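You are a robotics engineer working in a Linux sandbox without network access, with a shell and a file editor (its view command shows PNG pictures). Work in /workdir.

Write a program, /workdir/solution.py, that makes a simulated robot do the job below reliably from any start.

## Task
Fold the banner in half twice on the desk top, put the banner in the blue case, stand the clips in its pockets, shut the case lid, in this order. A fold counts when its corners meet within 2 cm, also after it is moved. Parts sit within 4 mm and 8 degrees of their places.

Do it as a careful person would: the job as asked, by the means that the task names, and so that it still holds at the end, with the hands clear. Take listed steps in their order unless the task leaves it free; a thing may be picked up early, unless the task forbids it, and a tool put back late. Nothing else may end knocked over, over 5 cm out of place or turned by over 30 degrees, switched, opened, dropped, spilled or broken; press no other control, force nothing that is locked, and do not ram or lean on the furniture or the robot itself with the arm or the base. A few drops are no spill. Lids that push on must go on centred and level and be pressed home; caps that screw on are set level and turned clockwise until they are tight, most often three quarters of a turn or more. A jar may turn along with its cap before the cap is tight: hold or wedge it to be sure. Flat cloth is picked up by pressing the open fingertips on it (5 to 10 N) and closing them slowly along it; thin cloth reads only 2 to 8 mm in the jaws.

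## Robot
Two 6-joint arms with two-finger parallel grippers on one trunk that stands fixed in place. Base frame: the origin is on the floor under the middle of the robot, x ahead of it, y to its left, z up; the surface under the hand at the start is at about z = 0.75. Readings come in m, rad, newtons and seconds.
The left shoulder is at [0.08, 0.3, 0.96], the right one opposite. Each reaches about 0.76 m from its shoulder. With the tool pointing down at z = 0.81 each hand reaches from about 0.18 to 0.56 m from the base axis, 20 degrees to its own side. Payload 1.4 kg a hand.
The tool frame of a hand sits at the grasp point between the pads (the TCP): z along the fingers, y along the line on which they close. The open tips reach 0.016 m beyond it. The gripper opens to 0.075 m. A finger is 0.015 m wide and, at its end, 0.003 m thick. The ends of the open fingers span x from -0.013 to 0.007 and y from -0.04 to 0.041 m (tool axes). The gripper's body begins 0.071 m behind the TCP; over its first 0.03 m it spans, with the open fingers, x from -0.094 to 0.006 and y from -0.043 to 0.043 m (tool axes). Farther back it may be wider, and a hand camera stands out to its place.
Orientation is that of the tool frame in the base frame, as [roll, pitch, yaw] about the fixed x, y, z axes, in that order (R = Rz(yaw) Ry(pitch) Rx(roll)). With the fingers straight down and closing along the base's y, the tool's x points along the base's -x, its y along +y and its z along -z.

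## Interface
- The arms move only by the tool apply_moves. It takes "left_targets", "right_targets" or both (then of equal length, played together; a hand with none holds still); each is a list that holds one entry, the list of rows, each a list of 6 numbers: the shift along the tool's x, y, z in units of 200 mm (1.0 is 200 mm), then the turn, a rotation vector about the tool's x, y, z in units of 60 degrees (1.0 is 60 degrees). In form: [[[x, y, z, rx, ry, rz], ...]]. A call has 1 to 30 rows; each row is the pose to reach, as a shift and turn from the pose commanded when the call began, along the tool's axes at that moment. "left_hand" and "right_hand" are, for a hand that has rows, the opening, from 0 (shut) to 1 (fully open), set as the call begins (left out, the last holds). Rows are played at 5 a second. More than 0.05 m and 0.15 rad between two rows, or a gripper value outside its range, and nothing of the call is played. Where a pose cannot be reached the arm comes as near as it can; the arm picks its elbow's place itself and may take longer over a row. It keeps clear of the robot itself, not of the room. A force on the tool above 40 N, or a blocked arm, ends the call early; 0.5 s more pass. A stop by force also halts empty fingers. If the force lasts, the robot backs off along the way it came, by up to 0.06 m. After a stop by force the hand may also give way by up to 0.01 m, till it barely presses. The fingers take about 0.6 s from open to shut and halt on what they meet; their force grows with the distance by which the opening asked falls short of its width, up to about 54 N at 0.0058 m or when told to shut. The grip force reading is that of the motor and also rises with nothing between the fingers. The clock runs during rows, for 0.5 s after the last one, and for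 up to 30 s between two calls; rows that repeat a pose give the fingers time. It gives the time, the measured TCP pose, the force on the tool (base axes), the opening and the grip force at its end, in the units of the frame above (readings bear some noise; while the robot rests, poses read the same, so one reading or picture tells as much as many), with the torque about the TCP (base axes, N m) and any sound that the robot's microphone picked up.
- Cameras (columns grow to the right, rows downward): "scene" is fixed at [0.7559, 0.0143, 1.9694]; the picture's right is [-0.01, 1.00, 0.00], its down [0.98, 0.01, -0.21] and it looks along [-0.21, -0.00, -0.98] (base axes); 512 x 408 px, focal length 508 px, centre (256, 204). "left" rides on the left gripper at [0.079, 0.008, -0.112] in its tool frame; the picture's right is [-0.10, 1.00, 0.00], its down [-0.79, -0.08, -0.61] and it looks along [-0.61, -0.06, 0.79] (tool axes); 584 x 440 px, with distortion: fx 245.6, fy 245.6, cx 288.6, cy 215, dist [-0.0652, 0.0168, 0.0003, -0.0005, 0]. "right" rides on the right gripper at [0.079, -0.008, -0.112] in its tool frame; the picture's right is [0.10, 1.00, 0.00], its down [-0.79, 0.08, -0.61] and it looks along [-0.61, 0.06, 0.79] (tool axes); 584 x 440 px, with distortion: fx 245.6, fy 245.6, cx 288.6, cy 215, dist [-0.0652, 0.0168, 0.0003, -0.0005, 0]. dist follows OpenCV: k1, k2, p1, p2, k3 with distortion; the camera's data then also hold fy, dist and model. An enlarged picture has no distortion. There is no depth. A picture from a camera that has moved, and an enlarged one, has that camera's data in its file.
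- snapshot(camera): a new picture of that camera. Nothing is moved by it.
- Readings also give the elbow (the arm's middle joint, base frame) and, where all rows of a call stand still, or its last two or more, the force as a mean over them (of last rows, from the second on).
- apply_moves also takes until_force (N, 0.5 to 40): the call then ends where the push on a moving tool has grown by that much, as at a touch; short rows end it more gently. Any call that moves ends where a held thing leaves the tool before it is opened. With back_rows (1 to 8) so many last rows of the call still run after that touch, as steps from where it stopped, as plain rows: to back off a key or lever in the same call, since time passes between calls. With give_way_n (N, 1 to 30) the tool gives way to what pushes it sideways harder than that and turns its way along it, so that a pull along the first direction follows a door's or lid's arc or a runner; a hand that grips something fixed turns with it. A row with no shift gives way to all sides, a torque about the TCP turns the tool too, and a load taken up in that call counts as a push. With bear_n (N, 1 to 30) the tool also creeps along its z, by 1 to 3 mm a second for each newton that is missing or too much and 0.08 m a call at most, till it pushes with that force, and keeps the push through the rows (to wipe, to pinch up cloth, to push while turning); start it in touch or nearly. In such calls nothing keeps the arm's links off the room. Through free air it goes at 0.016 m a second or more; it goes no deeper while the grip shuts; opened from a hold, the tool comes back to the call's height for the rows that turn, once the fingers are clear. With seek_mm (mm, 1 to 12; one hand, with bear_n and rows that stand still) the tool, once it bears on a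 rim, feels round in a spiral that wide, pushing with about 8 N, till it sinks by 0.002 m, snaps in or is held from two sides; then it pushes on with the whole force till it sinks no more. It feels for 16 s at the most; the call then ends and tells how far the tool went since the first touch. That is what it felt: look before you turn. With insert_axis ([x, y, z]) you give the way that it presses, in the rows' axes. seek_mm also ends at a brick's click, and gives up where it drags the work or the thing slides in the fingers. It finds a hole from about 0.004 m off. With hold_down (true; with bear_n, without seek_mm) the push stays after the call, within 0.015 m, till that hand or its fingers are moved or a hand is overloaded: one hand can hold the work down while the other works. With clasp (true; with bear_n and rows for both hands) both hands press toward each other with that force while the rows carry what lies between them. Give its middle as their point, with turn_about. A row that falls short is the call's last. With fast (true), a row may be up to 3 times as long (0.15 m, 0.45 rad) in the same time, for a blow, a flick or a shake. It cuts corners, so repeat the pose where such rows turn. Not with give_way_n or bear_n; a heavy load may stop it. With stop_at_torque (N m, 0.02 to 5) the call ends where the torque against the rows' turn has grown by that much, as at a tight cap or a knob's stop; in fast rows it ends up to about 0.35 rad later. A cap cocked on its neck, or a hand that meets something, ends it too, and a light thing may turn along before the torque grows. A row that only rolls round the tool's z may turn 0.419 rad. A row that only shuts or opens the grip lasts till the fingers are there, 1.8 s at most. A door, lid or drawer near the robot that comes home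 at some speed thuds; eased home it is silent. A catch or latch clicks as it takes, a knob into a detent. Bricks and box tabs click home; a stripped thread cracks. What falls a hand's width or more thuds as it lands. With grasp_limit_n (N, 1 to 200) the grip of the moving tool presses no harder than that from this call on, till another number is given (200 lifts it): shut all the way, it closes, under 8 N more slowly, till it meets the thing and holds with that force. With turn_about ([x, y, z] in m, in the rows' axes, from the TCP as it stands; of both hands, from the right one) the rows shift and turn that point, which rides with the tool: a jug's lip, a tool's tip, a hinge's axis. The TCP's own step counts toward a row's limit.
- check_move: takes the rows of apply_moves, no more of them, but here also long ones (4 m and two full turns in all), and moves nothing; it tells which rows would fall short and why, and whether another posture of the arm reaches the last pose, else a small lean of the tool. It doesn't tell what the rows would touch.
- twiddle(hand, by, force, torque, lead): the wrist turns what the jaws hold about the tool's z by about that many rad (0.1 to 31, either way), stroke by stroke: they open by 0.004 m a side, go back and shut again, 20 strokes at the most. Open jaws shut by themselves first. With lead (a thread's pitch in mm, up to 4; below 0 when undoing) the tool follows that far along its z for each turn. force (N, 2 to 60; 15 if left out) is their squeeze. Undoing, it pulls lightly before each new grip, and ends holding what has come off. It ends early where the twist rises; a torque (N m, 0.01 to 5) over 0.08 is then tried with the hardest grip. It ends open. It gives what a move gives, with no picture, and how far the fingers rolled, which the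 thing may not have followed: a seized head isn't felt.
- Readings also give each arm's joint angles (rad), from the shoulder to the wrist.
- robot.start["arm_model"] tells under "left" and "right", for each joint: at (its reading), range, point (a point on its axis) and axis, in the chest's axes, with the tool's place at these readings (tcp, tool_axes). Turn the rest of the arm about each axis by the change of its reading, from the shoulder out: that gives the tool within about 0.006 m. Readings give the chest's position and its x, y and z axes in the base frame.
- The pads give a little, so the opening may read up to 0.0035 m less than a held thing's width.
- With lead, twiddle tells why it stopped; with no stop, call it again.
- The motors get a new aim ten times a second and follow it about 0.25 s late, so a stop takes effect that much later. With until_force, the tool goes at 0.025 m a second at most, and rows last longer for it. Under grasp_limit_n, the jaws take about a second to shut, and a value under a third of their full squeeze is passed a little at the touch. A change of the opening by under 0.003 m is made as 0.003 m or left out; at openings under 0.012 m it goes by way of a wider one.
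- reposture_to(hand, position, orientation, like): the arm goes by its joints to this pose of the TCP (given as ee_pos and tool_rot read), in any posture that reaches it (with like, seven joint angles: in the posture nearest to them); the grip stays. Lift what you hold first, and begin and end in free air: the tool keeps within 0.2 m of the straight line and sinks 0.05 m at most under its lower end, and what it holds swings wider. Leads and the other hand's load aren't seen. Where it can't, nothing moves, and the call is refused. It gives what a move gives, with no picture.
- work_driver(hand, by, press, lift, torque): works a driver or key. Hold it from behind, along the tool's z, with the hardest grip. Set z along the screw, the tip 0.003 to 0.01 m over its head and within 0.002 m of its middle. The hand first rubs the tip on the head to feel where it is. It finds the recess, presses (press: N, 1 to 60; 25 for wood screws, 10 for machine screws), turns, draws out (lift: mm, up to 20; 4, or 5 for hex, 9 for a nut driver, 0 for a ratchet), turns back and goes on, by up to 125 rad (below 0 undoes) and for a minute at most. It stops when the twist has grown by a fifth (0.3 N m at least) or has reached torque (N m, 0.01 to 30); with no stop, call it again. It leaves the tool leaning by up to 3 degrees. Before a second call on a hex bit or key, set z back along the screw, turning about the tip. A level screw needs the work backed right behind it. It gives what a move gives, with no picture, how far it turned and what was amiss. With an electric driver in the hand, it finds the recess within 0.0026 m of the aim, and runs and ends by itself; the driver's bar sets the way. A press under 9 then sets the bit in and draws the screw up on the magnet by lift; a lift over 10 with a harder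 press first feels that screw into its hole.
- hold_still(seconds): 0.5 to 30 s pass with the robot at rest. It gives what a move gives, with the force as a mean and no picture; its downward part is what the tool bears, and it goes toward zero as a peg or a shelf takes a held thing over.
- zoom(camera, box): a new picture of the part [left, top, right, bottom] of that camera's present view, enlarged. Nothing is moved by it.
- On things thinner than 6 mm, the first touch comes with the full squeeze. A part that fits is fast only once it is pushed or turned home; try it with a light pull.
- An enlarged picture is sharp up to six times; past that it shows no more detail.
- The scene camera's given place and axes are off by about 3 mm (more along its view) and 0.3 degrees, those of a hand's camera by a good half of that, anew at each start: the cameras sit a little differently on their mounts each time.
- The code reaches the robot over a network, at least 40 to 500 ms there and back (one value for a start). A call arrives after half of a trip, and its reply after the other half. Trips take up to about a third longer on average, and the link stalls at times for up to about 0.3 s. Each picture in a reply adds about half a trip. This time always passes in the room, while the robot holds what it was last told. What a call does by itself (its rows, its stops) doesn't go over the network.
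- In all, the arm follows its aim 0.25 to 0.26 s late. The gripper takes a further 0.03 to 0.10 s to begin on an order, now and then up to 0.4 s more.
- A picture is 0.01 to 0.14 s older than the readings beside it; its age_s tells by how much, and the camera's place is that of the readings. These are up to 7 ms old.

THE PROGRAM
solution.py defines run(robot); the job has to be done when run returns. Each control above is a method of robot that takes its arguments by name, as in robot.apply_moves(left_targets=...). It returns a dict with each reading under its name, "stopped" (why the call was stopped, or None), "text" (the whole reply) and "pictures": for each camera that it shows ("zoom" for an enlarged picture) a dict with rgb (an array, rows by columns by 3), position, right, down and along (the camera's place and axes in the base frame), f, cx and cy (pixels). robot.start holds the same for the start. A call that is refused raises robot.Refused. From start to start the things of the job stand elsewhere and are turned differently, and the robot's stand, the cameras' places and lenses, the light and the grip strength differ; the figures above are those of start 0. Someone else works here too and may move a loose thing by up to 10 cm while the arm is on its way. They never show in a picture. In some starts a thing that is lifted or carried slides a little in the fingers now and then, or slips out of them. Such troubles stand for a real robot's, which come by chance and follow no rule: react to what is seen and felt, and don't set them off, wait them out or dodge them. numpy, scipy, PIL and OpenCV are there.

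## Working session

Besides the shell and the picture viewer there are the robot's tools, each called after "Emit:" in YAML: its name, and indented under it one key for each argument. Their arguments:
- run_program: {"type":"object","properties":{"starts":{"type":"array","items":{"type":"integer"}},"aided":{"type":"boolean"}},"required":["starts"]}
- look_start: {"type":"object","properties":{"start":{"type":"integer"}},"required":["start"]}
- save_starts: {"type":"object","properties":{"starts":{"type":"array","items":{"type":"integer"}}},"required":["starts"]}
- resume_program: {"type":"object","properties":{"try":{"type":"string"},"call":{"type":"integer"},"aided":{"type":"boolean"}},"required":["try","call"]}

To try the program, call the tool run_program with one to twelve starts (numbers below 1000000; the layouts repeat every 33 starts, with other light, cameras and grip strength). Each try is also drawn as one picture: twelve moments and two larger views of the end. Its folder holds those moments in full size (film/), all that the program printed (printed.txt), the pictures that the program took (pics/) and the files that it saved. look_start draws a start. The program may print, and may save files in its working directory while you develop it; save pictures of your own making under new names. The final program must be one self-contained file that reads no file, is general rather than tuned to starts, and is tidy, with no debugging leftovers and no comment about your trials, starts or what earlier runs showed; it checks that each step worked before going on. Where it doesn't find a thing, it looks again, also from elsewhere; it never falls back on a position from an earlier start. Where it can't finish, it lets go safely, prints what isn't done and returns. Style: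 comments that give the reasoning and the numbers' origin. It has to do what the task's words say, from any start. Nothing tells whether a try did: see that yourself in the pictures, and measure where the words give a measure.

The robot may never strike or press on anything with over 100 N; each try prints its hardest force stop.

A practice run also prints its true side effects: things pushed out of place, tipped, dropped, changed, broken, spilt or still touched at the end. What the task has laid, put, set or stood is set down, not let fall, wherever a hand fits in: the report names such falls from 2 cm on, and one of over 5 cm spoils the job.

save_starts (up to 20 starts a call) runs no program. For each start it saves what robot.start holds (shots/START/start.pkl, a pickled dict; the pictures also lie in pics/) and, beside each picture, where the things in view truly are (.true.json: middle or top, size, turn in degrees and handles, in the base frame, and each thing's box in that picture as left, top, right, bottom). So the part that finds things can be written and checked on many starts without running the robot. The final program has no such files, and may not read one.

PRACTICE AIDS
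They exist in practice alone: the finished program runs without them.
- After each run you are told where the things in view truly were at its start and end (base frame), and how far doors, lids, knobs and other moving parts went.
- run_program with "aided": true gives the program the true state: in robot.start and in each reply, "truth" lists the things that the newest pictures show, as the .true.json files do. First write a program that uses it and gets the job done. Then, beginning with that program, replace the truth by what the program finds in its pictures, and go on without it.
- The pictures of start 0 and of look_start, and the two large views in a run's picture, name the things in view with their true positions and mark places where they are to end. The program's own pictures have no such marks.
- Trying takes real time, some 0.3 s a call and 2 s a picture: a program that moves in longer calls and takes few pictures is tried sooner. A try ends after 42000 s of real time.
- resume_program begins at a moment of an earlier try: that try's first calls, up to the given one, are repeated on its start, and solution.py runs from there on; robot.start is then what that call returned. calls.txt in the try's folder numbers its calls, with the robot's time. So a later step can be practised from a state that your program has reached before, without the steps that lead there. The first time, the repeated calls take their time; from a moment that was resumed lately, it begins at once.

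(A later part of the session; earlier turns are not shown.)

```bash
cd /workdir; cat src/60_fold.py src/65_stow.py
```

```text
# ---------------------------------------------------------------------------------------------
# Folding
# ---------------------------------------------------------------------------------------------

OVERDRAW = 0.03  # the folded banner is drawn on by this much while it is laid down, which pulls it straight
CREASE_IN = 0.009  # the fingers' middle keeps this far inside the crease, so that they take it and not the upper layer alone
RIDGE_RISE = 0.0045  # of the fingertips over the flat cloth, which they must not drag along
RIDGE_INSETS = {"left": 0.012, "right": 0.018}  # of the hands' places from the ridge's ends
# Shut on a ridge, the jaws read 1.7 to 2 mm for its outer layer or the crease, 3 mm for both layers, 12 mm if its top is flat.
RIDGE_GAPS, WEDGED = {"left": 0.0011, "right": 0.0024}, 0.007
SLIDING_GAP = 0.018  # loose round the packet's crease, yet too narrow for it to fall over
LEANS = np.arange(0, 0.76, 0.15)


class Astride:
    """A way for a hand to stand astride a ridge of the cloth, this far along the ridge's lane.

    Two hands on one ridge are so near each other that they have to tilt apart along it and to lean to their own sides.
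    """

    def __init__(self, hand, ridge, ahead, opening, tilt, lean):
        self.hand, self.ridge, self.ahead, self.opening, self.tilt, self.lean = hand, ridge, ahead, opening, tilt, lean
        self.axes = yawed(ridge.slant) @ turn([-SIDE[hand] * lean, 0, 0]) @ tool(0, tilt)
        # Where the right hand leans, its higher finger may pass over the inner layer.
        self.cost = (8 if hand == "right" else 1) * lean + 0.4 * abs(tilt)
        self.floor, self.height = 0.0, RIDGE_RISE  # of the flat cloth as this hand feels it, and of the fingertips

    def leaning(self, more):
        return Astride(self.hand, self.ridge, self.ahead, self.opening, self.tilt, self.lean + more)

    def pose(self, height, shut=0.0, back=0.0):
        """The pose with the lowest corner of the fingertips this far above the desk, once they have shut by that share."""
        corner = (1 - shut) * self.opening / 2 * abs(self.axes[2, 1]) + 0.007 * abs(self.axes[2, 0])
        return at(self.ridge.point(self.ahead - back), height + corner) - TIP * self.axes[:, 2], self.axes


class Folder(Spreader):
    """Each fold: pinch a pleat at both ends of its line and lift it, so that the halves hang down alike, then lay them down.

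    The corners are never gripped: they hang free and trail side by side.
    """

    def drawing_up(self, grasp, lane):
        """Stations that let the hanging halves down before the desk's edge, draw them up over it and round into a lane.

        Set down on the desk's top instead, the lower half's edge would often be tucked under.
        """
        drop, inside = grasp.drop, np.sign(lane.slant) * (grasp.span / 2 + PLEAT_INSET)
        pivot = lane.point(-OVERDRAW, inside)
        slants = np.linspace(0, lane.slant, 1 + int(np.ceil(abs(lane.slant) / 0.3)))
        arc = [Lane(pivot - inside * across(heading(slant)), slant) for slant in slants]
        brink = self.edge - arc[0].origin[0]
        # Where the gap before the desk is narrow, the hands lean away from the robot's beam.
        lean = 10 * max(0.0, BEAM_X + 0.045 - self.edge + self.overhang)
        over = [(brink - self.overhang, drop + 0.04, lean), (brink - self.overhang, drop - 0.04, lean), (brink + 0.3 * drop, drop - 0.045)]
        # The heights follow the curve in which a dragged cloth hangs.
        down = [(0.82 * drop - OVERDRAW / 2, 0.42 * drop), (drop - 0.012, 0.025), (drop, 0.012)]
        return ([(arc[0], *station) for station in over] + [(way, 0.58 * drop, 0.68 * drop) for way in arc]
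                + [(lane, *station) for station in down])

    def best_fold_lane(self, grasp, lanes, onward, least=np.inf):
        def hardest(lane):
            stations = self.drawing_up(grasp, lane)
            return stations[-1], stations[-3], stations[-4]

        return self.best_lane(grasp, lanes, hardest, onward, least)

    def lay_folded(self, grasp, lane):
        """Lift the pleat that both hands hold and lay the halves down in the lane. Returns whether they held on."""
        arms, stations = self.arms, self.drawing_up(grasp, lane)
        # Up on the spot at first, so that neither half is rolled over on the desk.
        spot = self.hands_lane()
        if not (self.hang(grasp, Lane(spot.origin, 0.3 * spot.slant), 0, 0.8 * grasp.drop, 0.12)
                and self.hang(grasp, *stations[0][:3]) and self.carry([arms.aim], wait=5)):
            return False
        dbg_halves(self, 'still', stations[0][0])
        return self.carry([grasp.poses(*station) for station in stations[1:]], 0.1)

    def fold_once(self, sheet):
        """Long side onto long side. Returns the strip if the corners meet, else None."""
        best, least = None, np.inf
        onward = lru_cache(None)(lambda lane: np.mean([pinching_cost(self.ridge_grips(Lane(lane.origin + off, 0.0), SHORT / 2)) for off in (-0.01, 0.01)]))
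        lanes = self.lanes((LONG, LONG), SHORT / 2, [0.0], (0.035, 0.06, 0.09, 0.12))
        for pinches in islice(self.pairs(sheet.on_sides(SHORT / 2), ON_FLAT, PLEAT), 8):
            grasp = Grasp.of(pinches, SHORT / 2 - PLEAT_HEIGHT)
            lane, cost = self.best_fold_lane(grasp, lanes, onward, least - pinching_cost(pinches))
            if lane:
                best, least = (pinches, grasp, lane), cost + pinching_cost(pinches)
        log('plan', best and ([(mm(p.tip.place), round(np.degrees(p.yaw)), p.tilt) for p in best[0]], mm(best[2].origin)), round(least, 1))
        laid = best and self.pinch(best[0], flat=True) and max(map(self.arms.gap, HANDS)) < WEDGED and self.lay_folded(*best[1:])
        if laid:
            dbg_halves(self, 'down', best[2])
            self.release(dict.fromkeys(HANDS, best[2].ahead), 0.04)
        self.let_go()
        strip = laid and self.measure()
        dbg_fold(self, 1, strip, LONG, SHORT / 2)
        return strip if strip and strip.is_neat(LONG, SHORT / 2) else None

    def ways_astride(self, hand, ridge, ahead, opening, tilts, leans):
        """Those that the arm can make, best first."""
        def is_possible(pose):
            return (joint_room(hand, *pose) > 0.08 and off_trunk(hand, pose) > TRUNK_ROOM and off_desk(hand, pose) > 0.008
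                    and self.case.clearance(hand, pose, walls=False) > 0.03)

        ways = [Astride(hand, ridge, ahead, opening, tilt, lean) for tilt, lean in product(tilts, leans)]
        return sorted((way for way in ways if is_possible(way.pose(RIDGE_RISE, 1)) and is_possible(way.pose(0.035))), key=lambda way: way.cost)

    def ridge_grips(self, strip, depth):
        """The best pleat at the middle of a strip's crease and the two hands' ways to take its ridge; empty if there are none."""
        crease = strip.ends(depth + PLEAT_INSET - CREASE_IN)[0]
        pleats = [p for p in self.pinch_choices("left", crease, ON_FLAT, MIDDLE) if abs(p.yaw) < 1]
        ridge = Lane(strip.origin, strip.slant)
        rights = [(right, arm_spheres("right", right.pose(RIDGE_RISE, 1)))
                  for right in self.ways_astride("right", ridge, RIDGE_INSETS["right"], ON_FLAT, LEANS, LEANS[:5])]
        lefts = [(left, [arm_spheres("left", left.pose(*stage)) for stage in ((RIDGE_RISE, 1), (0.03, 0), (0.09, 0))])
                 for left in self.ways_astride("left", ridge, depth - RIDGE_INSETS["left"], ON_FLAT, (-0.3, -0.15, 0, 0.15), LEANS)]
        pairs = [[right, left] for (right, holding), (left, coming) in product(rights, lefts)
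                 if all(between_spheres(holding, stage) > ARM_ROOM for stage in coming)]
        return pleats[:1] + min(pairs, key=pinching_cost) if pleats and pairs else []

    def raise_ridge(self, pleat):
        """Pinch the pleat: the strip's halves swing in, and push up a ridge of both layers right across. Returns whether it held."""
        held = self.pinch([pleat], flat=True) and not self.arms.go("left", pleat.pose(pleat.floor + 0.008, shut=1), speed=0.05)
        if held:
            self.release({"left": np.zeros(2)}, 0.04)
        self.let_go()
        return held

    def take_ridge(self, astride):
        """Shut the fingers on the ridge just above the flat cloth: pressing, they would slide the upper layer over the lower."""
        arms, hand = self.arms, astride.hand
        if self.travel({hand: astride.pose(0.035)}, {hand: astride.opening}, 0.11, wait=1):
            return False
        arms.settle([hand], 0.003, 2)
        dbg_hover(self, hand); log('   hover', hand[0], mm(arms.pose(hand)[0] - arms.aim[hand][0]))
        # The desk is felt for, as the hand's height is known to no better than a centimetre.
        for height in np.arange(0.014, -0.03, -0.005):
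            if arms.go(hand, astride.pose(height), speed=0.1):
                return False
            lag = arms.pose(hand)[0][2] - arms.aim[hand][0][2]
            if lag > 0.007:
                break
        astride.floor, astride.height = height + lag, height + lag + RIDGE_RISE
        return self.shut_on(astride, 3)

    def shut_on(self, astride, tries):
        """Returns whether the fingers have all the ridge's layers between them."""
        arms, hand = self.arms, astride.hand
        for attempt in range(tries):
            if attempt:
                # Too high, the fingers miss the inner layer; too low, they lift the flanks and wedge the top flat.
                astride.height += 0.004 if arms.gap(hand) > WEDGED else -0.002
            arms.go(hand, astride.pose(astride.height), gap=astride.opening, speed=0.05)
            arms.settle([hand], 0.0015, 3)
            dbg_hover(self, hand); log('   risen', mm(astride.height), mm(arms.pose(hand)[0] - arms.aim[hand][0]))
            for shut in np.linspace(0, 1, 1 + int(np.ceil(astride.opening / 0.021)))[1:]:
                arms.play({hand: [astride.pose(astride.height, shut)]}, {hand: (1 - shut) * astride.opening}, wait=int(shut == 1),
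                          grasp_limit_n=30, despite=("left the tool",))
                if shut < 1:
                    arms.settle([hand], 0.0025, 2)
            dbg_hover(self, hand); log('   shut', mm(arms.pose(hand)[0] - arms.aim[hand][0]), arms.gap(hand))
            if RIDGE_GAPS[hand] < arms.gap(hand) < WEDGED:
                return True
            dbg_keel(self, 'miss', astride.ridge)
        return False

    def crease_grip(self, grasp, lane):
        """The right hand's best way to stand astride the middle of the packet's crease, tilted to pass the lid; or None."""
        crease = Lane(lane.point(grasp.drop, grasp.lefts["right"] - RIDGE_INSETS["right"]), lane.slant + np.pi / 2)
        return next(iter(self.ways_astride("right", crease, SHORT / 4, SLIDING_GAP, LEANS[3:], LEANS[:4])), None)

    def ease_of_stowing(self, grasp, lane):
        """What it costs to take the packet by its crease and to steer it into the case, where it lies in a lane."""
        grip = self.crease_grip(grasp, lane)
        aside = lane.point(grasp.drop)[0] - self.case.place[0] - BAY_X
        return grip.cost + 2 * abs(lane.slant + np.pi / 2) + 5 * abs(aside) if grip else np.inf

    def slide_along(self, grip, lane):
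        """Let go of the packet, the right hand staying astride its crease and moving to the middle. Returns whether it got there.

        The crease then still stands upright and can be taken with all its layers. Once it has fallen over, any pinch shifts them.
        """
        arms = self.arms
        self.release({"left": lane.ahead}, 0.04)
        self.park(["left"])
        start = grip.pose(grip.height, back=grip.ahead - RIDGE_INSETS["right"])
        if arms.go("right", start, speed=0.06) or arms.grip({"right": SLIDING_GAP}, wait=2, despite=("left the tool",)):
            return False
        dbg_hover(self, 'right'); dbg_spread(self, 'opened', lane)
        return not arms.go("right", grip.pose(grip.height), speed=0.04, wait=2)

    def check_packet(self, grip, lane):
        """Returns whether the packet's corners lie together, if they show, with the hand at the true middle of its crease.

        Taken off its middle, the packet would trail askew.
        """
        low, high, hand = lane.origin - 0.17, lane.origin + 0.17, fingertips(self.arms.pose("right"))[:2]
        view = BannerView(self.eyes.desk(low, high), low, high)
        if not view.found or not view.seen[lane.local(view.line - lane.origin)[:, 0] < OVERDRAW + 0.08].all():
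            dbg_view(view, self); dbg_spread(self, 'FOLD2 unseen', lane)
            return True
        packet = Sheet(view, lane.slant, hand + 0.028 * lane.ahead)
        dbg_fold(self, 2, packet, SHORT / 2, LONG / 2, 0.012); log('   aside', mm(packet.local(hand - packet.origin)), dbg_print(packet))
        grip.ahead -= np.clip(packet.local(hand - packet.origin)[1], -0.04, 0.04)
        return packet.is_neat(SHORT / 2, LONG / 2, 0.012) and not self.arms.go("right", grip.pose(grip.height), speed=0.04)

    def fold_again(self, strip):
        """One end of the strip onto the other. If the corners meet, returns the right hand's stance at the crease, else None.

        From above, the fingers would catch only the upper layer at the open side. So the pleat is begun at the crease,
        where the layers are one, and stands right across before the hands take it.
        """
        grips = self.ridge_grips(strip, strip.depth)
        if not grips:
            return None
        pleat, right, left = grips
        axes = {"left": tool(np.pi / 2, min(left.tilt, max(right.tilt, 0.45) - 0.75)), "right": tool(np.pi / 2, max(right.tilt, 0.45))}
        grasp = Grasp(axes, dict.fromkeys(HANDS, 0.0), LONG / 2 - PLEAT_HEIGHT).spanning(left.ahead - right.ahead)
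        lanes = self.lanes((SHORT / 2, SHORT / 2), LONG / 2, np.arange(-1.5, -0.5, 0.15), (0.04, 0.07, 0.1))
        lane, cost = self.best_fold_lane(grasp, lanes, lambda lane: self.ease_of_stowing(grasp, lane))
        log('plan', pleat.tilt, mm(right.ridge.point(right.ahead)), [(round(k.tilt, 2), round(float(np.arcsin(k.axes[2, 1])), 2)) for k in (left, right)], lane and (mm(lane.origin), round(lane.slant, 2)), round(cost, 1))
        laid = lane and self.raise_ridge(pleat)
        dbg_keel(self, 'ridge', strip)
        # The robot may reckon the left elbow nearer to the right wrist than it is, and hold it back.
        if laid and self.take_ridge(right) and any(map(self.take_ridge, (left, left.leaning(0.2)))) and self.lay_folded(grasp, lane):
            dbg_halves(self, 'down', lane)
            grip = self.crease_grip(grasp, lane)
            grip.height = right.floor + RIDGE_RISE + LAYER / 2
            if self.slide_along(grip, lane) and self.check_packet(grip, lane):
                return grip
        self.let_go()
        return None
# ---------------------------------------------------------------------------------------------
# Putting the banner in the case
# ---------------------------------------------------------------------------------------------

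STOW_HEIGHT = 0.108
TAIL = 0.18  # how much of the packet trails behind the fingers
TAIL_Y = 0.097  # where the packet's corners come to lie: it is 0.21 m long, in a case of 0.25 m


class Stower(Folder):
    """Takes the packet by the middle of its crease, all layers together, and draws it into the case."""

    def way_in(self, grip):
        """Poses that draw the packet over the wall and down to the floor.

        The hand stays high till the tail has dropped off the rim: lower, the tail would stand up against the wall and flip over.
        It keeps the tilt of its grip, as a tilt would steer the cloth aside.
        """
        case = self.case
        axes = yawed(case.yaw) @ turn([0.2, 0, 0]) @ tool(0, grip.tilt)
        start, rest = case.local(fingertips(grip.pose(0)))[1], TAIL_Y - TAIL
        stations = [(max(start - 0.06, 0.18), 0.075), (0.14, STOW_HEIGHT), (CASE_INSIDE - 0.92 * TAIL, STOW_HEIGHT),
                    (rest + 0.01, 0.06), (rest, 0.028), (rest, CASE_FLOOR + 0.012)]
        return [(case.point([BAY_X, y, height]) - TIP * axes[:, 2], axes) for y, height in stations]

    def draw_in(self, grip):
        if not self.eyes.check_case(self.case):
            self.eyes.find_case(self.eyes.scene())
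        grip.height -= 0.003
        # If need be the outer layer will do, as the inner one lies within it all the way.
        self.shut_on(grip, 2)
        if self.holds("right") and not self.arms.go("right", *self.way_in(grip), speed=[0.1] * 2 + [0.06] * 4) and self.holds("right"):
            dbg_hover(self, 'right'); dbg_spread(self, 'inside', Lane(self.case.place, 0))
            self.release({"right": -0.4 * across(heading(self.case.yaw))}, 0.04)

    def look_at_case(self, *heights):
        """The banner in the case and beside it as if it lay at each of these heights, with its outline in the case's frame."""
        self.park()
        self.locate_case()
        low, high = self.case.place - 0.16, self.case.place + [0.16, 0.28]
        camera = self.eyes.desk(low, high)
        views = [BannerView(camera, low, high, height) for height in heights]
        return [(view, (view.line - self.case.place) @ yawed(self.case.yaw)[:2, :2]) for view in views]

    def is_stowed(self):
        """Whether the banner lies within the rim and clear of the pockets, with its layers still on one another."""
        (view, outline), (_, at_rim) = self.look_at_case(CASE_FLOOR + LAYER, CASE_RIM)
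        dbg_view(view, self)
        if not view.found:
            return False
        width, length = sorted(cv2.minAreaRect(outline.astype(np.float32))[1])
        log('STOWED x', mm([outline[:, 0].min(), outline[:, 0].max()]), 'y', mm([outline[:, 1].min(), outline[:, 1].max()]), 'rim', mm(np.abs(at_rim).max(0)), 'size', mm([width, length]))
        dbg_fold(self, 3, Sheet(view, self.case.yaw - np.pi / 2)); dbg_stowed(self)
        return (outline[:, 0].min() > DIVIDER_X[0] - 0.006 and np.abs(at_rim).max() < CASE_HALF + 0.004
                and abs(width - SHORT / 2) < 0.025 and -0.05 < length - LONG / 2 < 0.025)

    def take_out(self):
        """Lift the banner back onto the desk if any of it is in the case. Returns whether it was."""
        for attempt in range(4):
            [(view, outline)] = self.look_at_case(CASE_FLOOR + LAYER)
            if np.abs(outline).max(1).min(initial=1) > CASE_HALF + 0.01:
                return attempt > 0
            # The hand fits in the middle of the bay, and beside the case.
            x, y, _ = np.moveaxis(self.case.local(view.chart.points), -1, 0)
            free = (abs(x - 0.015) < 0.05) & (abs(y) < 0.06) | (abs(x) < 0.08) & (y > CASE_HALF + 0.07)
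            depth = ndimage.distance_transform_edt(view.mask) * free
            place, ahead = view.chart.points[np.unravel_index(depth.argmax(), depth.shape)][:2], heading(self.case.yaw)
            tip = Tip.side(place - PLEAT_INSET * ahead, ahead)
            if depth.max() > 0 and self.pinch([Pinch("right", tip, self.case.yaw, 0.3, ON_TIP)], flat=True):
                # High enough for the banner to hang clear of the walls, should it fall open.
                self.arms.go("right", *(upright("right", at(place + [-0.05, aside], 0.45), self.case.yaw) for aside in (0, 0.3)))
            self.let_go()
        raise Trouble("the banner lies badly in the case and would not come out")

    def stow(self, grip):
        """Returns whether the packet is in the case. If it is not, the banner is on the desk."""
        self.draw_in(grip)
        if not self.holds("right") and self.is_stowed():
            return True
        self.let_go()
        self.take_out()
        return False

    def pack(self, make_room):
        """Spread, fold twice and stow. Whichever of these goes wrong, the banner is spread out anew."""
        while True:
            sheet = self.spread(make_room)
            self.locate_case()
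            strip = self.fold_once(sheet)
            grip = strip and self.fold_again(strip)
            if grip and self.stow(grip):
                return
```

```bash
cd /workdir; cat src/70_clips.py src/80_lid.py
```

```text
# ---------------------------------------------------------------------------------------------
# The clips
# ---------------------------------------------------------------------------------------------

CLIP_GRIP_HEIGHT = 0.016  # of the fingertips over the clip's foot: they stay above the pockets' frame
CLIP_HOVER = 0.045  # from here the hand camera sees all of the clip past the fingers
CLIP_PACE = 0.25  # a clip that slips out at this speed is too slow to topple
# A pocket leaves 1.2 mm a side and the arm hits a place to about 2 mm, so the clip goes in leaning, one corner first.
# Across and along the pocket: the lean, how far from the far walls the corner enters, how far past them the hand aims.
POCKET_LEAN, POCKET_ENTRY, POCKET_OVER = np.array([0.2, 0.16]), 0.005, np.array([0.007, 0.01])
POCKET_PRESS = 0.003  # the hand aims this far under what the clip rides on


class Hold:
    """A way for a hand to hold a clip: the hand's yaw and tilt, and the clip's yaw against the hand's."""

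    def __init__(self, hand, yaw, tilt, twist, opening):
        self.hand, self.yaw, self.tilt, self.twist, self.opening = hand, yaw, tilt, twist, opening
        self.high = 0.0  # how much higher than planned the fingers took it

    def pose(self, place, yaw, rise=0.0):
        """The hand's pose when the held clip stands at a place. Tilted fingers reach a little past its middle."""
        axes = tool(yaw, self.tilt)
        past, lower = (0.006 * self.tilt, 0.004) if self.tilt else (-0.003, 0.0)
        return at(place + past * heading(yaw), CLIP_GRIP_HEIGHT - lower + rise) - TIP * axes[:, 2], axes


class PocketView:
    """A pocket and the held clip as one picture shows both, so that the errors of arm and camera drop out.

    The seat is the shift of the clip's foot from the TCP and its turn, in the tool's axes.
    """

    def __init__(self, floor, axes, seat):
        self.floor, self.axes, self.seat = floor, axes, seat

    def foot(self, pose):
        """Where the clip's foot is against the pocket's floor when the hand has this pose."""
        return (pose[0] + pose[1] @ self.seat[:3] - self.floor) @ self.axes

    def pose(self, yaw, shift, height, lean=(0, 0)):
        """The hand's pose with the clip's foot this far from the pocket's floor, and its top leaning that way."""
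        axes = self.axes @ turn(np.append(across(lean), 0)) @ tool(yaw) @ turn(-self.seat[3:])
        return self.floor + self.axes @ np.append(shift, height) - axes @ self.seat[:3], axes


class ClipHands(Crew):
    """Picks clips up, moves them about the desk and stands them in the pockets."""

    def __init__(self, arms, eyes):
        super().__init__(arms, eyes)
        self.others, self.outline = [], np.zeros((0, 2))  # the clips and the banner that a hand has to keep off

    def survey(self, count):
        """The clips on the desk; if the scene camera shows fewer than so many, the hands' cameras look too."""
        self.park()
        clips = self.eyes.clips()
        for camera in self.other_views() if len(clips) < count else ():
            clips += [new for new in self.eyes.clips(camera)
                      if new.match > 0.6 and all(norm(new.place - clip.place) > 0.035 for clip in clips)]
            if len(clips) >= count:
                break
        return clips

    def room(self, hand, pose, opening):
        """How far fingers, gripper and camera stay from the case and from what lies on the desk, taken as 35 mm high."""
        fingers = [[x, side * (opening / 2 + 0.006), 0.008, 0.007] for side in (-1, 1) for x in (-0.008, 0.003)]
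        spheres = np.vstack([fingers, HAND_SPHERES[[0, 1, 2, 3, 8, 9]]])
        middles = pose[0] + spheres[:, :3] @ pose[1].T
        things = np.vstack([self.outline] + [other.solid().edges()[0][:, :2] for other in self.others])
        level = np.linalg.norm(middles[:, None, :2] - things, axis=-1).min(1, initial=1)
        gaps = np.hypot(level, np.maximum(middles[:, 2] - DESK_Z - 0.035, 0)) - spheres[:, 3]
        return min(gaps.min(), self.case.clearance(hand, pose), off_trunk(hand, pose))

    def hold_for(self, hand, clip, then=None):
        """The best way to take a clip, with which the hand can also stand it at the place then; None if there is none.

        The right hand takes it as the pockets need it: upright and across its width.
        """
        out, best, least = outward(hand, clip.place), None, np.inf
        ways = product(range(4), (0, -0.25, 0.25, -0.5, 0.5), np.arange(0, 0.91, 0.1))
        for quarter, off, tilt in ways if hand == "left" else product((0, 2), [0], [0]):
            yaw = out + wrap(clip.yaw + quarter * np.pi / 2 + off - out)
            cost = 1.2 * (quarter % 2) + 4 * abs(off) + 2 * tilt + 0.3 * abs(yaw - out)
            if cost > least or abs(yaw - out) > MOST_TWIST:
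                continue
            width = 2 * (CLIP_HALF[0] * abs(np.sin(yaw - clip.yaw)) + CLIP_HALF[1] * abs(np.cos(yaw - clip.yaw)))
            hold = Hold(hand, yaw, tilt, quarter * np.pi / 2, width + (0.01 if clip.foot > 0 else 0.018))
            poses = [hold.pose(clip.place, yaw)] + ([] if then is None else [hold.pose(then, outward(hand, then))])
            if min(joint_room(hand, *pose, elbow=0) for pose in poses) > 0.05:
                cost += 200 * max(0.0, 0.008 - self.room(hand, poses[0], hold.opening)) - 4 * min(joint_room(hand, *poses[0]) - 0.1, 0)
                if cost < least:
                    best, least = hold, cost
        return best

    def sight(self, hand, clip):
        """The clip nearest to an expected one as the hand's camera shows it, or None."""
        camera = self.eyes.from_hand(hand)
        patches = [patch for patch in orange_patches(camera) if norm(patch[0] - clip.place) < 0.15]
        if not patches:
            return None
        seen = fit_clip(camera, *min(patches, key=lambda patch: norm(patch[0] - clip.place)), clip.foot, 0.005)
        log('sight', hand[0], mm(seen.place - clip.place), round(np.degrees(seen.yaw)), 'foot', mm(seen.foot), round(seen.match, 2))
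        return seen if seen.match > 0.45 else None

    def pick(self, hand, clip, then=None):
        """Returns the hold, or None if the clip wasn't got. It may have been moved meanwhile, so the hand looks first."""
        arms = self.arms
        for _ in range(3):
            self.others = [other for other in self.others if norm(other.place - clip.place) > 0.022]
            hold = self.hold_for(hand, clip, then)
            if hold is None:
                return None
            self.travel({hand: within_reach(hand, hold.pose(clip.place, hold.yaw, CLIP_HOVER))}, {hand: hold.opening}, wait=1)
            seen = self.sight(hand, clip)
            if seen is None:
                return None
            turned = wrap(seen.yaw - clip.yaw, np.pi)
            if norm(seen.place - clip.place) < 0.02 and abs(turned) < 0.25:
                break
            clip = Clip(*seen.place, seen.yaw, clip.foot)
        else:
            return None
        hold.yaw += turned
        arms.go(hand, within_reach(hand, hold.pose(seen.place, hold.yaw, seen.foot + 0.025)), speed=0.1, wait=1)
        lag = (arms.aim[hand][0] - arms.pose(hand)[0])[:2]
        arms.go(hand, hold.pose(seen.place + lag, hold.yaw, seen.foot), speed=0.06)
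        log('pick', hand[0], mm(seen.place), 'yaw', round(np.degrees(hold.yaw)), 'tilt', round(hold.tilt, 1), 'twist', round(hold.twist, 1), 'off', mm(arms.pose(hand)[0] - hold.pose(seen.place, hold.yaw, seen.foot)[0]))
        arms.grip({hand: 0.0}, grasp_limit_n=30)
        hold.high = arms.pose(hand)[0][2] - hold.pose(seen.place, hold.yaw, seen.foot)[0][2]
        log('gap', arms.gap(hand))
        if self.has_clip(hand):
            return hold
        arms.grip({hand: hold.opening})
        return None

    def has_clip(self, hand):
        return 0.019 < self.arms.gap(hand) < 0.05

    def put(self, hold, place, yaw):
        """Stand the held clip on the desk, with the hand at the given yaw. Returns whether it came along."""
        arms, hand = self.arms, hold.hand
        if self.travel({hand: within_reach(hand, hold.pose(place, yaw, 0.02))}, height=0.09, pace=CLIP_PACE):
            arms.grip({hand: 0.0})
        if not self.has_clip(hand):
            return False
        # Aiming a little into the desk, the soft arm makes sure that the clip stands before the fingers open.
        arms.go(hand, within_reach(hand, hold.pose(place, yaw, 0.012)), hold.pose(place, yaw, hold.high - 0.005), speed=[0.15, 0.05])
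        log('put', hand[0], mm(place), 'off', mm(arms.pose(hand)[0] - hold.pose(place, yaw, hold.high)[0]), arms.state[hand + '_force'])
        arms.grip({hand: hold.opening})
        arms.go(hand, within_reach(hand, hold.pose(place, yaw, 0.04)), speed=0.12)
        return True

    def clear_lane(self):
        """Move the clips that stand where the banner has to be spread into a row at the desk top's left end."""
        side, moved = self.eyes.first_case.place[1], False
        for _ in range(8):
            clips = self.survey(len(POCKET_YS))
            self.outline = self.eyes.banner().line[::5]
            inside = [clip for clip in clips if clip.place[1] < side + 0.72
                      and (clip.place[0] < self.edge + 0.4 or np.linalg.norm(self.outline - clip.place, axis=1).min(initial=1) < 0.05)]
            if not inside:
                break
            clip = max(inside, key=lambda clip: clip.place[1] - clip.place[0])
            self.others = [other for other in clips if other is not clip]
            spots = [np.array([self.edge + x, side + y]) for y in (0.785, 0.86) for x in np.arange(0.045, 0.34, 0.01)]
            spot = next(spot for spot in spots if all(norm(spot - other.place) > 0.068 for other in self.others))
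            hold = self.pick("left", clip, spot)
            if hold:
                self.put(hold, spot, outward("left", spot))
            moved = True
        self.outline = self.outline[:0]
        return moved

    def set_out(self, hold):
        """Stand the held clip where the right hand can take it upright. Returns it, or None if it was lost."""
        best, least = None, np.inf
        for x, y in product(np.arange(0.05, 0.3, 0.02), np.arange(0.21, 0.6, 0.02)):
            place = np.array([self.edge + x, self.case.place[1] + y])
            cost = max(norm(place - ARM_ROOT["right"]) - 0.42, 0) * 20 + norm(place - ARM_ROOT[hold.hand])
            if cost < least and all(norm(place - other.place) > 0.085 for other in self.others):
                # Its length is to point toward the right arm, as far as the hand's yaw allows.
                out = outward(hold.hand, place)
                yaw = out + np.clip(wrap(outward("right", place) + hold.twist - out, np.pi), hold.tilt - 1.3, 1.3 - hold.tilt)
                pose = hold.pose(place, yaw)
                if joint_room(hold.hand, *pose) > 0.1 and self.room(hold.hand, pose, hold.opening) > 0.01:
                    best, least = (place, yaw), cost
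        return Clip(*best[0], best[1] - hold.twist) if self.put(hold, *best) else None

    def view_pocket(self, pocket, seat):
        """What the right hand's camera shows of a pocket and the held clip, or None."""
        camera, (point, axes) = self.eyes.from_hand("right"), self.arms.pose("right")
        case = self.eyes.case_from("right", camera)
        if case is None:
            return None
        screen = CASE_BODY.placed(*case).as_screen()
        seat, _, match = fit_edges(lambda v: (CLIP.placed(point + axes @ v[:3], axes @ turn(v[3:]) @ POINTING_DOWN) + screen, camera),
                                   seat, [0.003, 0.002, 0.002, 0.01, 0.04, 0.01], orangeness(camera.rgb), (14, 7, 4, 3), camera.hidden)
        view = PocketView(case[0] + case[1] @ [POCKET_X, pocket, CASE_FLOOR], case[1], seat)
        log('  seat', (seat[:3] * 1000).round(1), np.degrees(seat[3:]).round(1), round(match, 2), 'off', mm(view.foot((point, axes))))
        dbg_pocket(self, pocket)
        return view if match > 0.35 else None

    def insert(self, hold, pocket, yaw):
        """Stand the clip that the right hand holds in a pocket; yaw is the hand's against the case. Returns whether it is in."""
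        arms = self.arms
        seat = np.array([-0.003, 0, TIP + CLIP_GRIP_HEIGHT + hold.high, 0, 0, 0])
        above = self.case.point([POCKET_X, pocket, seat[2] + CASE_RIM + 0.012]), tool(self.case.yaw + yaw)
        if self.travel({"right": above}, height=0.095, wait=1, pace=CLIP_PACE):
            return False
        view = self.view_pocket(pocket, seat)
        # Leaning away from the case's near wall and toward its middle keeps the fingers off the walls.
        way, half = np.array([1.0, -np.sign(pocket)]), np.array(CLIP_HALF[::-1])
        lean, entry, over = POCKET_LEAN * way, -POCKET_ENTRY * way, POCKET_OVER * way
        # The foot's heights at which the low corner is on the floor, level with the frame, and the high edges rest on the frame.
        down = half @ POCKET_LEAN
        level = down + FRAME_TOP - CASE_FLOOR
        deep, shallow = np.sort(level - (half + POCKET_HALF - POCKET_ENTRY) * POCKET_LEAN)
        # The low corner dips in; sliding on, it meets the pocket's two walls, and the high edges slip off the frame.
        steps = [(entry, shallow, lean), ([over[0], entry[1]], deep, lean), (over * [0.7, 1], deep - 0.002, lean),
                 (0.0012 * way, down, lean), (0 * way, 0, 0 * lean)]
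        for attempt in range(4):
            if view is None:
                return False
            if attempt:
                arms.go("right", view.pose(yaw, [0, 0], level + 0.015), speed=0.06)
            arms.go("right", view.pose(yaw, entry, level + 0.012, lean), view.pose(yaw, entry, level + 0.005, lean), speed=0.04, wait=1)
            view = self.view_pocket(pocket, view.seat)
            if view is None:
                return False
            lag = arms.aim["right"][0] - arms.pose("right")[0]
            for shift, height, leaning in steps:
                point, axes = view.pose(yaw, shift, height - POCKET_PRESS, leaning)
                if arms.go("right", (point + lag, axes), speed=0.025):
                    break
            log('  in', mm(view.foot(arms.pose("right"))), arms.state['right_force'])
            if self.has_clip("right") and view.foot(arms.pose("right"))[2] < 0.004:
                arms.grip({"right": 0.031})
                arms.go("right", raised(arms.aim["right"], 0.05), speed=0.08)
                dbg_seated(self, pocket)
                return True
        return False

    def stand_clips(self):
        """Each clip goes from the left hand over the desk to the right one, which alone reaches all pockets."""
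        for _ in range(12):
            self.park()
            self.locate_case()
            filled, astray = self.eyes.clips_at_case()
            # The hand faces the way that its wrist turns most easily, and has the filled pockets behind it.
            side = 1 if outward("right", self.case.point([POCKET_X, 0, 0])) > self.case.yaw else -1
            empty = [pocket for pocket in POCKET_YS[::side] if pocket not in filled]
            if not empty:
                return
            self.others = astray or self.survey(len(empty))
            if not self.others:
                raise Trouble("a clip is not to be seen")
            clip = min(self.others, key=lambda clip: norm(clip.place - ARM_ROOT["right"]))
            if not astray and norm(clip.place - ARM_ROOT["right"]) > 0.46:
                hold = self.pick("left", min(self.others, key=lambda clip: norm(clip.place - ARM_ROOT["left"])))
                clip = hold and self.set_out(hold)
                self.park()
            hold = clip and self.pick("right", clip)
            if hold and not self.insert(hold, empty[0], side * np.pi / 2) and self.has_clip("right"):
                self.set_out(hold)
        raise Trouble("not all clips would go into the pockets")
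# ---------------------------------------------------------------------------------------------
# The lid
# ---------------------------------------------------------------------------------------------

TAB_GRIP = 0.273  # from the hinge; the fingertips, 12 mm past this, then miss the lid's edge as the tab swings round
MOST_PRESS = 36  # newtons, just under the arm's own force stop


class LidHand(Crew):
    """Takes the tab by its sides, so that it can pivot between the pads, and eases the lid down."""

    def on_tab(self, angle, shift, back=0.0):
        """The right hand's pose with the ends of its pads on the tab, drawn back along the fingers by so much."""
        tab = Case(*self.case.place, self.case.yaw, angle).on_lid(TAB_GRIP) + shift
        for tilt in np.arange(0.7 * min(angle, 1.0), 1.5, 0.02):
            axes = tool(self.case.yaw, tilt)
            point = tab - axes @ [-0.003, 0, 0.004]
            if joint_room("right", point, axes) > 0.12:
                break
        return point - back * axes[:, 2], axes

    def tab_in(self, camera, angle):
        """The shift from its expected place at which a picture shows the tab's end, with the lid at this angle; or None."""
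        case, near = Case(*self.case.place, self.case.yaw, angle), np.zeros(camera.rgb.shape[:2], np.uint8)
        corners = product((LID_LENGTH - 0.015, TAB_END + 0.03), (-2 * TAB_HALF, 2 * TAB_HALF))
        fill_hull(near, camera.pixels([case.on_lid(*corner) for corner in corners]))
        red, blue, _ = tints(camera.rgb)
        # Red over blue measures under 0.4 on the desk and, as it shines, 0.7 to 1.7 on the tab, which fills a sixth of this patch.
        near = (near > 0) & ~camera.hidden
        least = max(0.5, 0.7 * np.percentile(np.append((red - blue)[near], 0), 92))
        orange = cv2.morphologyEx((near & (red - blue > least)).astype(np.uint8), cv2.MORPH_OPEN, disc(1))
        if orange.sum() < 50:
            return None
        hinge = case.on_lid(0)
        radial, sideways, normal = (case.on_lid(*step) - hinge for step in np.eye(3))
        rays = camera.rays(np.argwhere(orange)[:, ::-1])
        points = camera.position - hinge + rays * ((hinge - camera.position) @ normal / (rays @ normal))[:, None]
        sides, end = np.percentile(points @ sideways, [1, 99]), np.percentile(points @ radial, 98)
        log('tab', mm(sides), mm(end))
        return sides.mean() * sideways + (end - TAB_END) * radial if abs(np.ptp(sides) - 2 * TAB_HALF) < 0.012 else None

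    def take_tab(self):
        """The open fingers leave 7 mm on each side of the tab, so the hand comes to rest and looks twice on its way in.

        Returns the tab's shift if the fingers have it, else None.
        """
        arms, lid, shift = self.arms, self.case.lid, np.zeros(3)
        self.travel({"right": self.on_tab(lid, shift, 0.07)}, {"right": FULL_GAP}, wait=3)
        for back in (0.035, 0.03):
            shift = self.tab_in(self.eyes.from_hand("right"), lid)
            if shift is None:
                return None
            arms.go("right", self.on_tab(lid, shift, back), speed=0.08, wait=1)
            arms.settle(["right"], 0.0015, 3)
        stopped = arms.go("right", self.on_tab(lid, shift), speed=0.05, wait=1)
        dbg_lid(self, 'at tab', shift)
        if not stopped and norm(arms.pose("right")[0] - arms.aim["right"][0]) < 0.009:
            arms.grip({"right": 0.0}, grasp_limit_n=25)
        return shift if TAB_HALF < arms.gap("right") < 2 * TAB_HALF + 0.006 else None

    def lower(self):
        arms, shift = self.arms, self.take_tab()
        if shift is not None:
            path = [self.on_tab(share * self.case.lid + 0.04, share * shift) for share in np.linspace(1, 0, 19)[1:]]
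            arms.go("right", *path, speed=[0.13] * 16 + [0.08] * 2)
            dbg_lid(self, 'down', shift)
        arms.grip({"right": FULL_GAP})
        point, axes = arms.aim["right"]
        arms.go("right", within_reach("right", (point - 0.05 * axes[:, 2], axes)), speed=0.12)

    def press(self, shift):
        """Press the lid home, within the case's outline so that the case doesn't tip. Returns whether it is home."""
        arms, clicks = self.arms, self.arms.clicks
        spot, axes = self.case.point([0.015 - CASE_HALF, 0, HINGE[2] + 0.002 + TIP]) + shift, tool(self.case.yaw)
        self.travel({"right": (spot + UP * 0.04, axes)}, {"right": 0.0}, wait=2)
        for depth in np.arange(0, 0.1, 0.008):
            stopped = arms.go("right", (spot - UP * depth, axes), speed=0.03)
            log('lid press', mm(depth), mm(arms.pose("right")[0] - spot), arms.state['right_force'], arms.clicks)
            if stopped or arms.clicks > clicks or arms.state["right_force"][2] > MOST_PRESS - 5:
                break
        # Resting on its catch, the lid's edge stands 12 mm higher than when it is home.
        home = arms.clicks > clicks or arms.pose("right")[0][2] < spot[2] + 0.003
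        arms.go("right", (spot + UP * 0.05, axes), speed=0.1)
        return home

    def lid_down(self):
        """The tab's shift if the lid is down, which it shows by lying before the case; else None."""
        self.park()
        shift = self.tab_in(self.eyes.scene(self.case.point(box_corners([-0.2, -0.15, 0], [0.15, 0.15, 0.05]))), 0.0)
        # With the lid up, the clips show next to that place.
        return shift if shift is not None and norm(shift) < 0.02 else None

    def shut_lid(self):
        for _ in range(5):
            clicks, shift = self.arms.clicks, self.lid_down()
            if shift is None:
                guesses = [Case(*self.case.place, self.case.yaw, np.radians(angle)) for angle in (85, 95, 105)]
                if not self.eyes.check_case(*guesses):
                    self.locate_case()
                self.lower()
                shift = self.lid_down()
            if shift is not None:
                self.case.lid = 0.0
                if (self.arms.clicks > clicks or self.press(shift)) and self.lid_down() is not None:
                    return
        raise Trouble("the lid would not shut")
```

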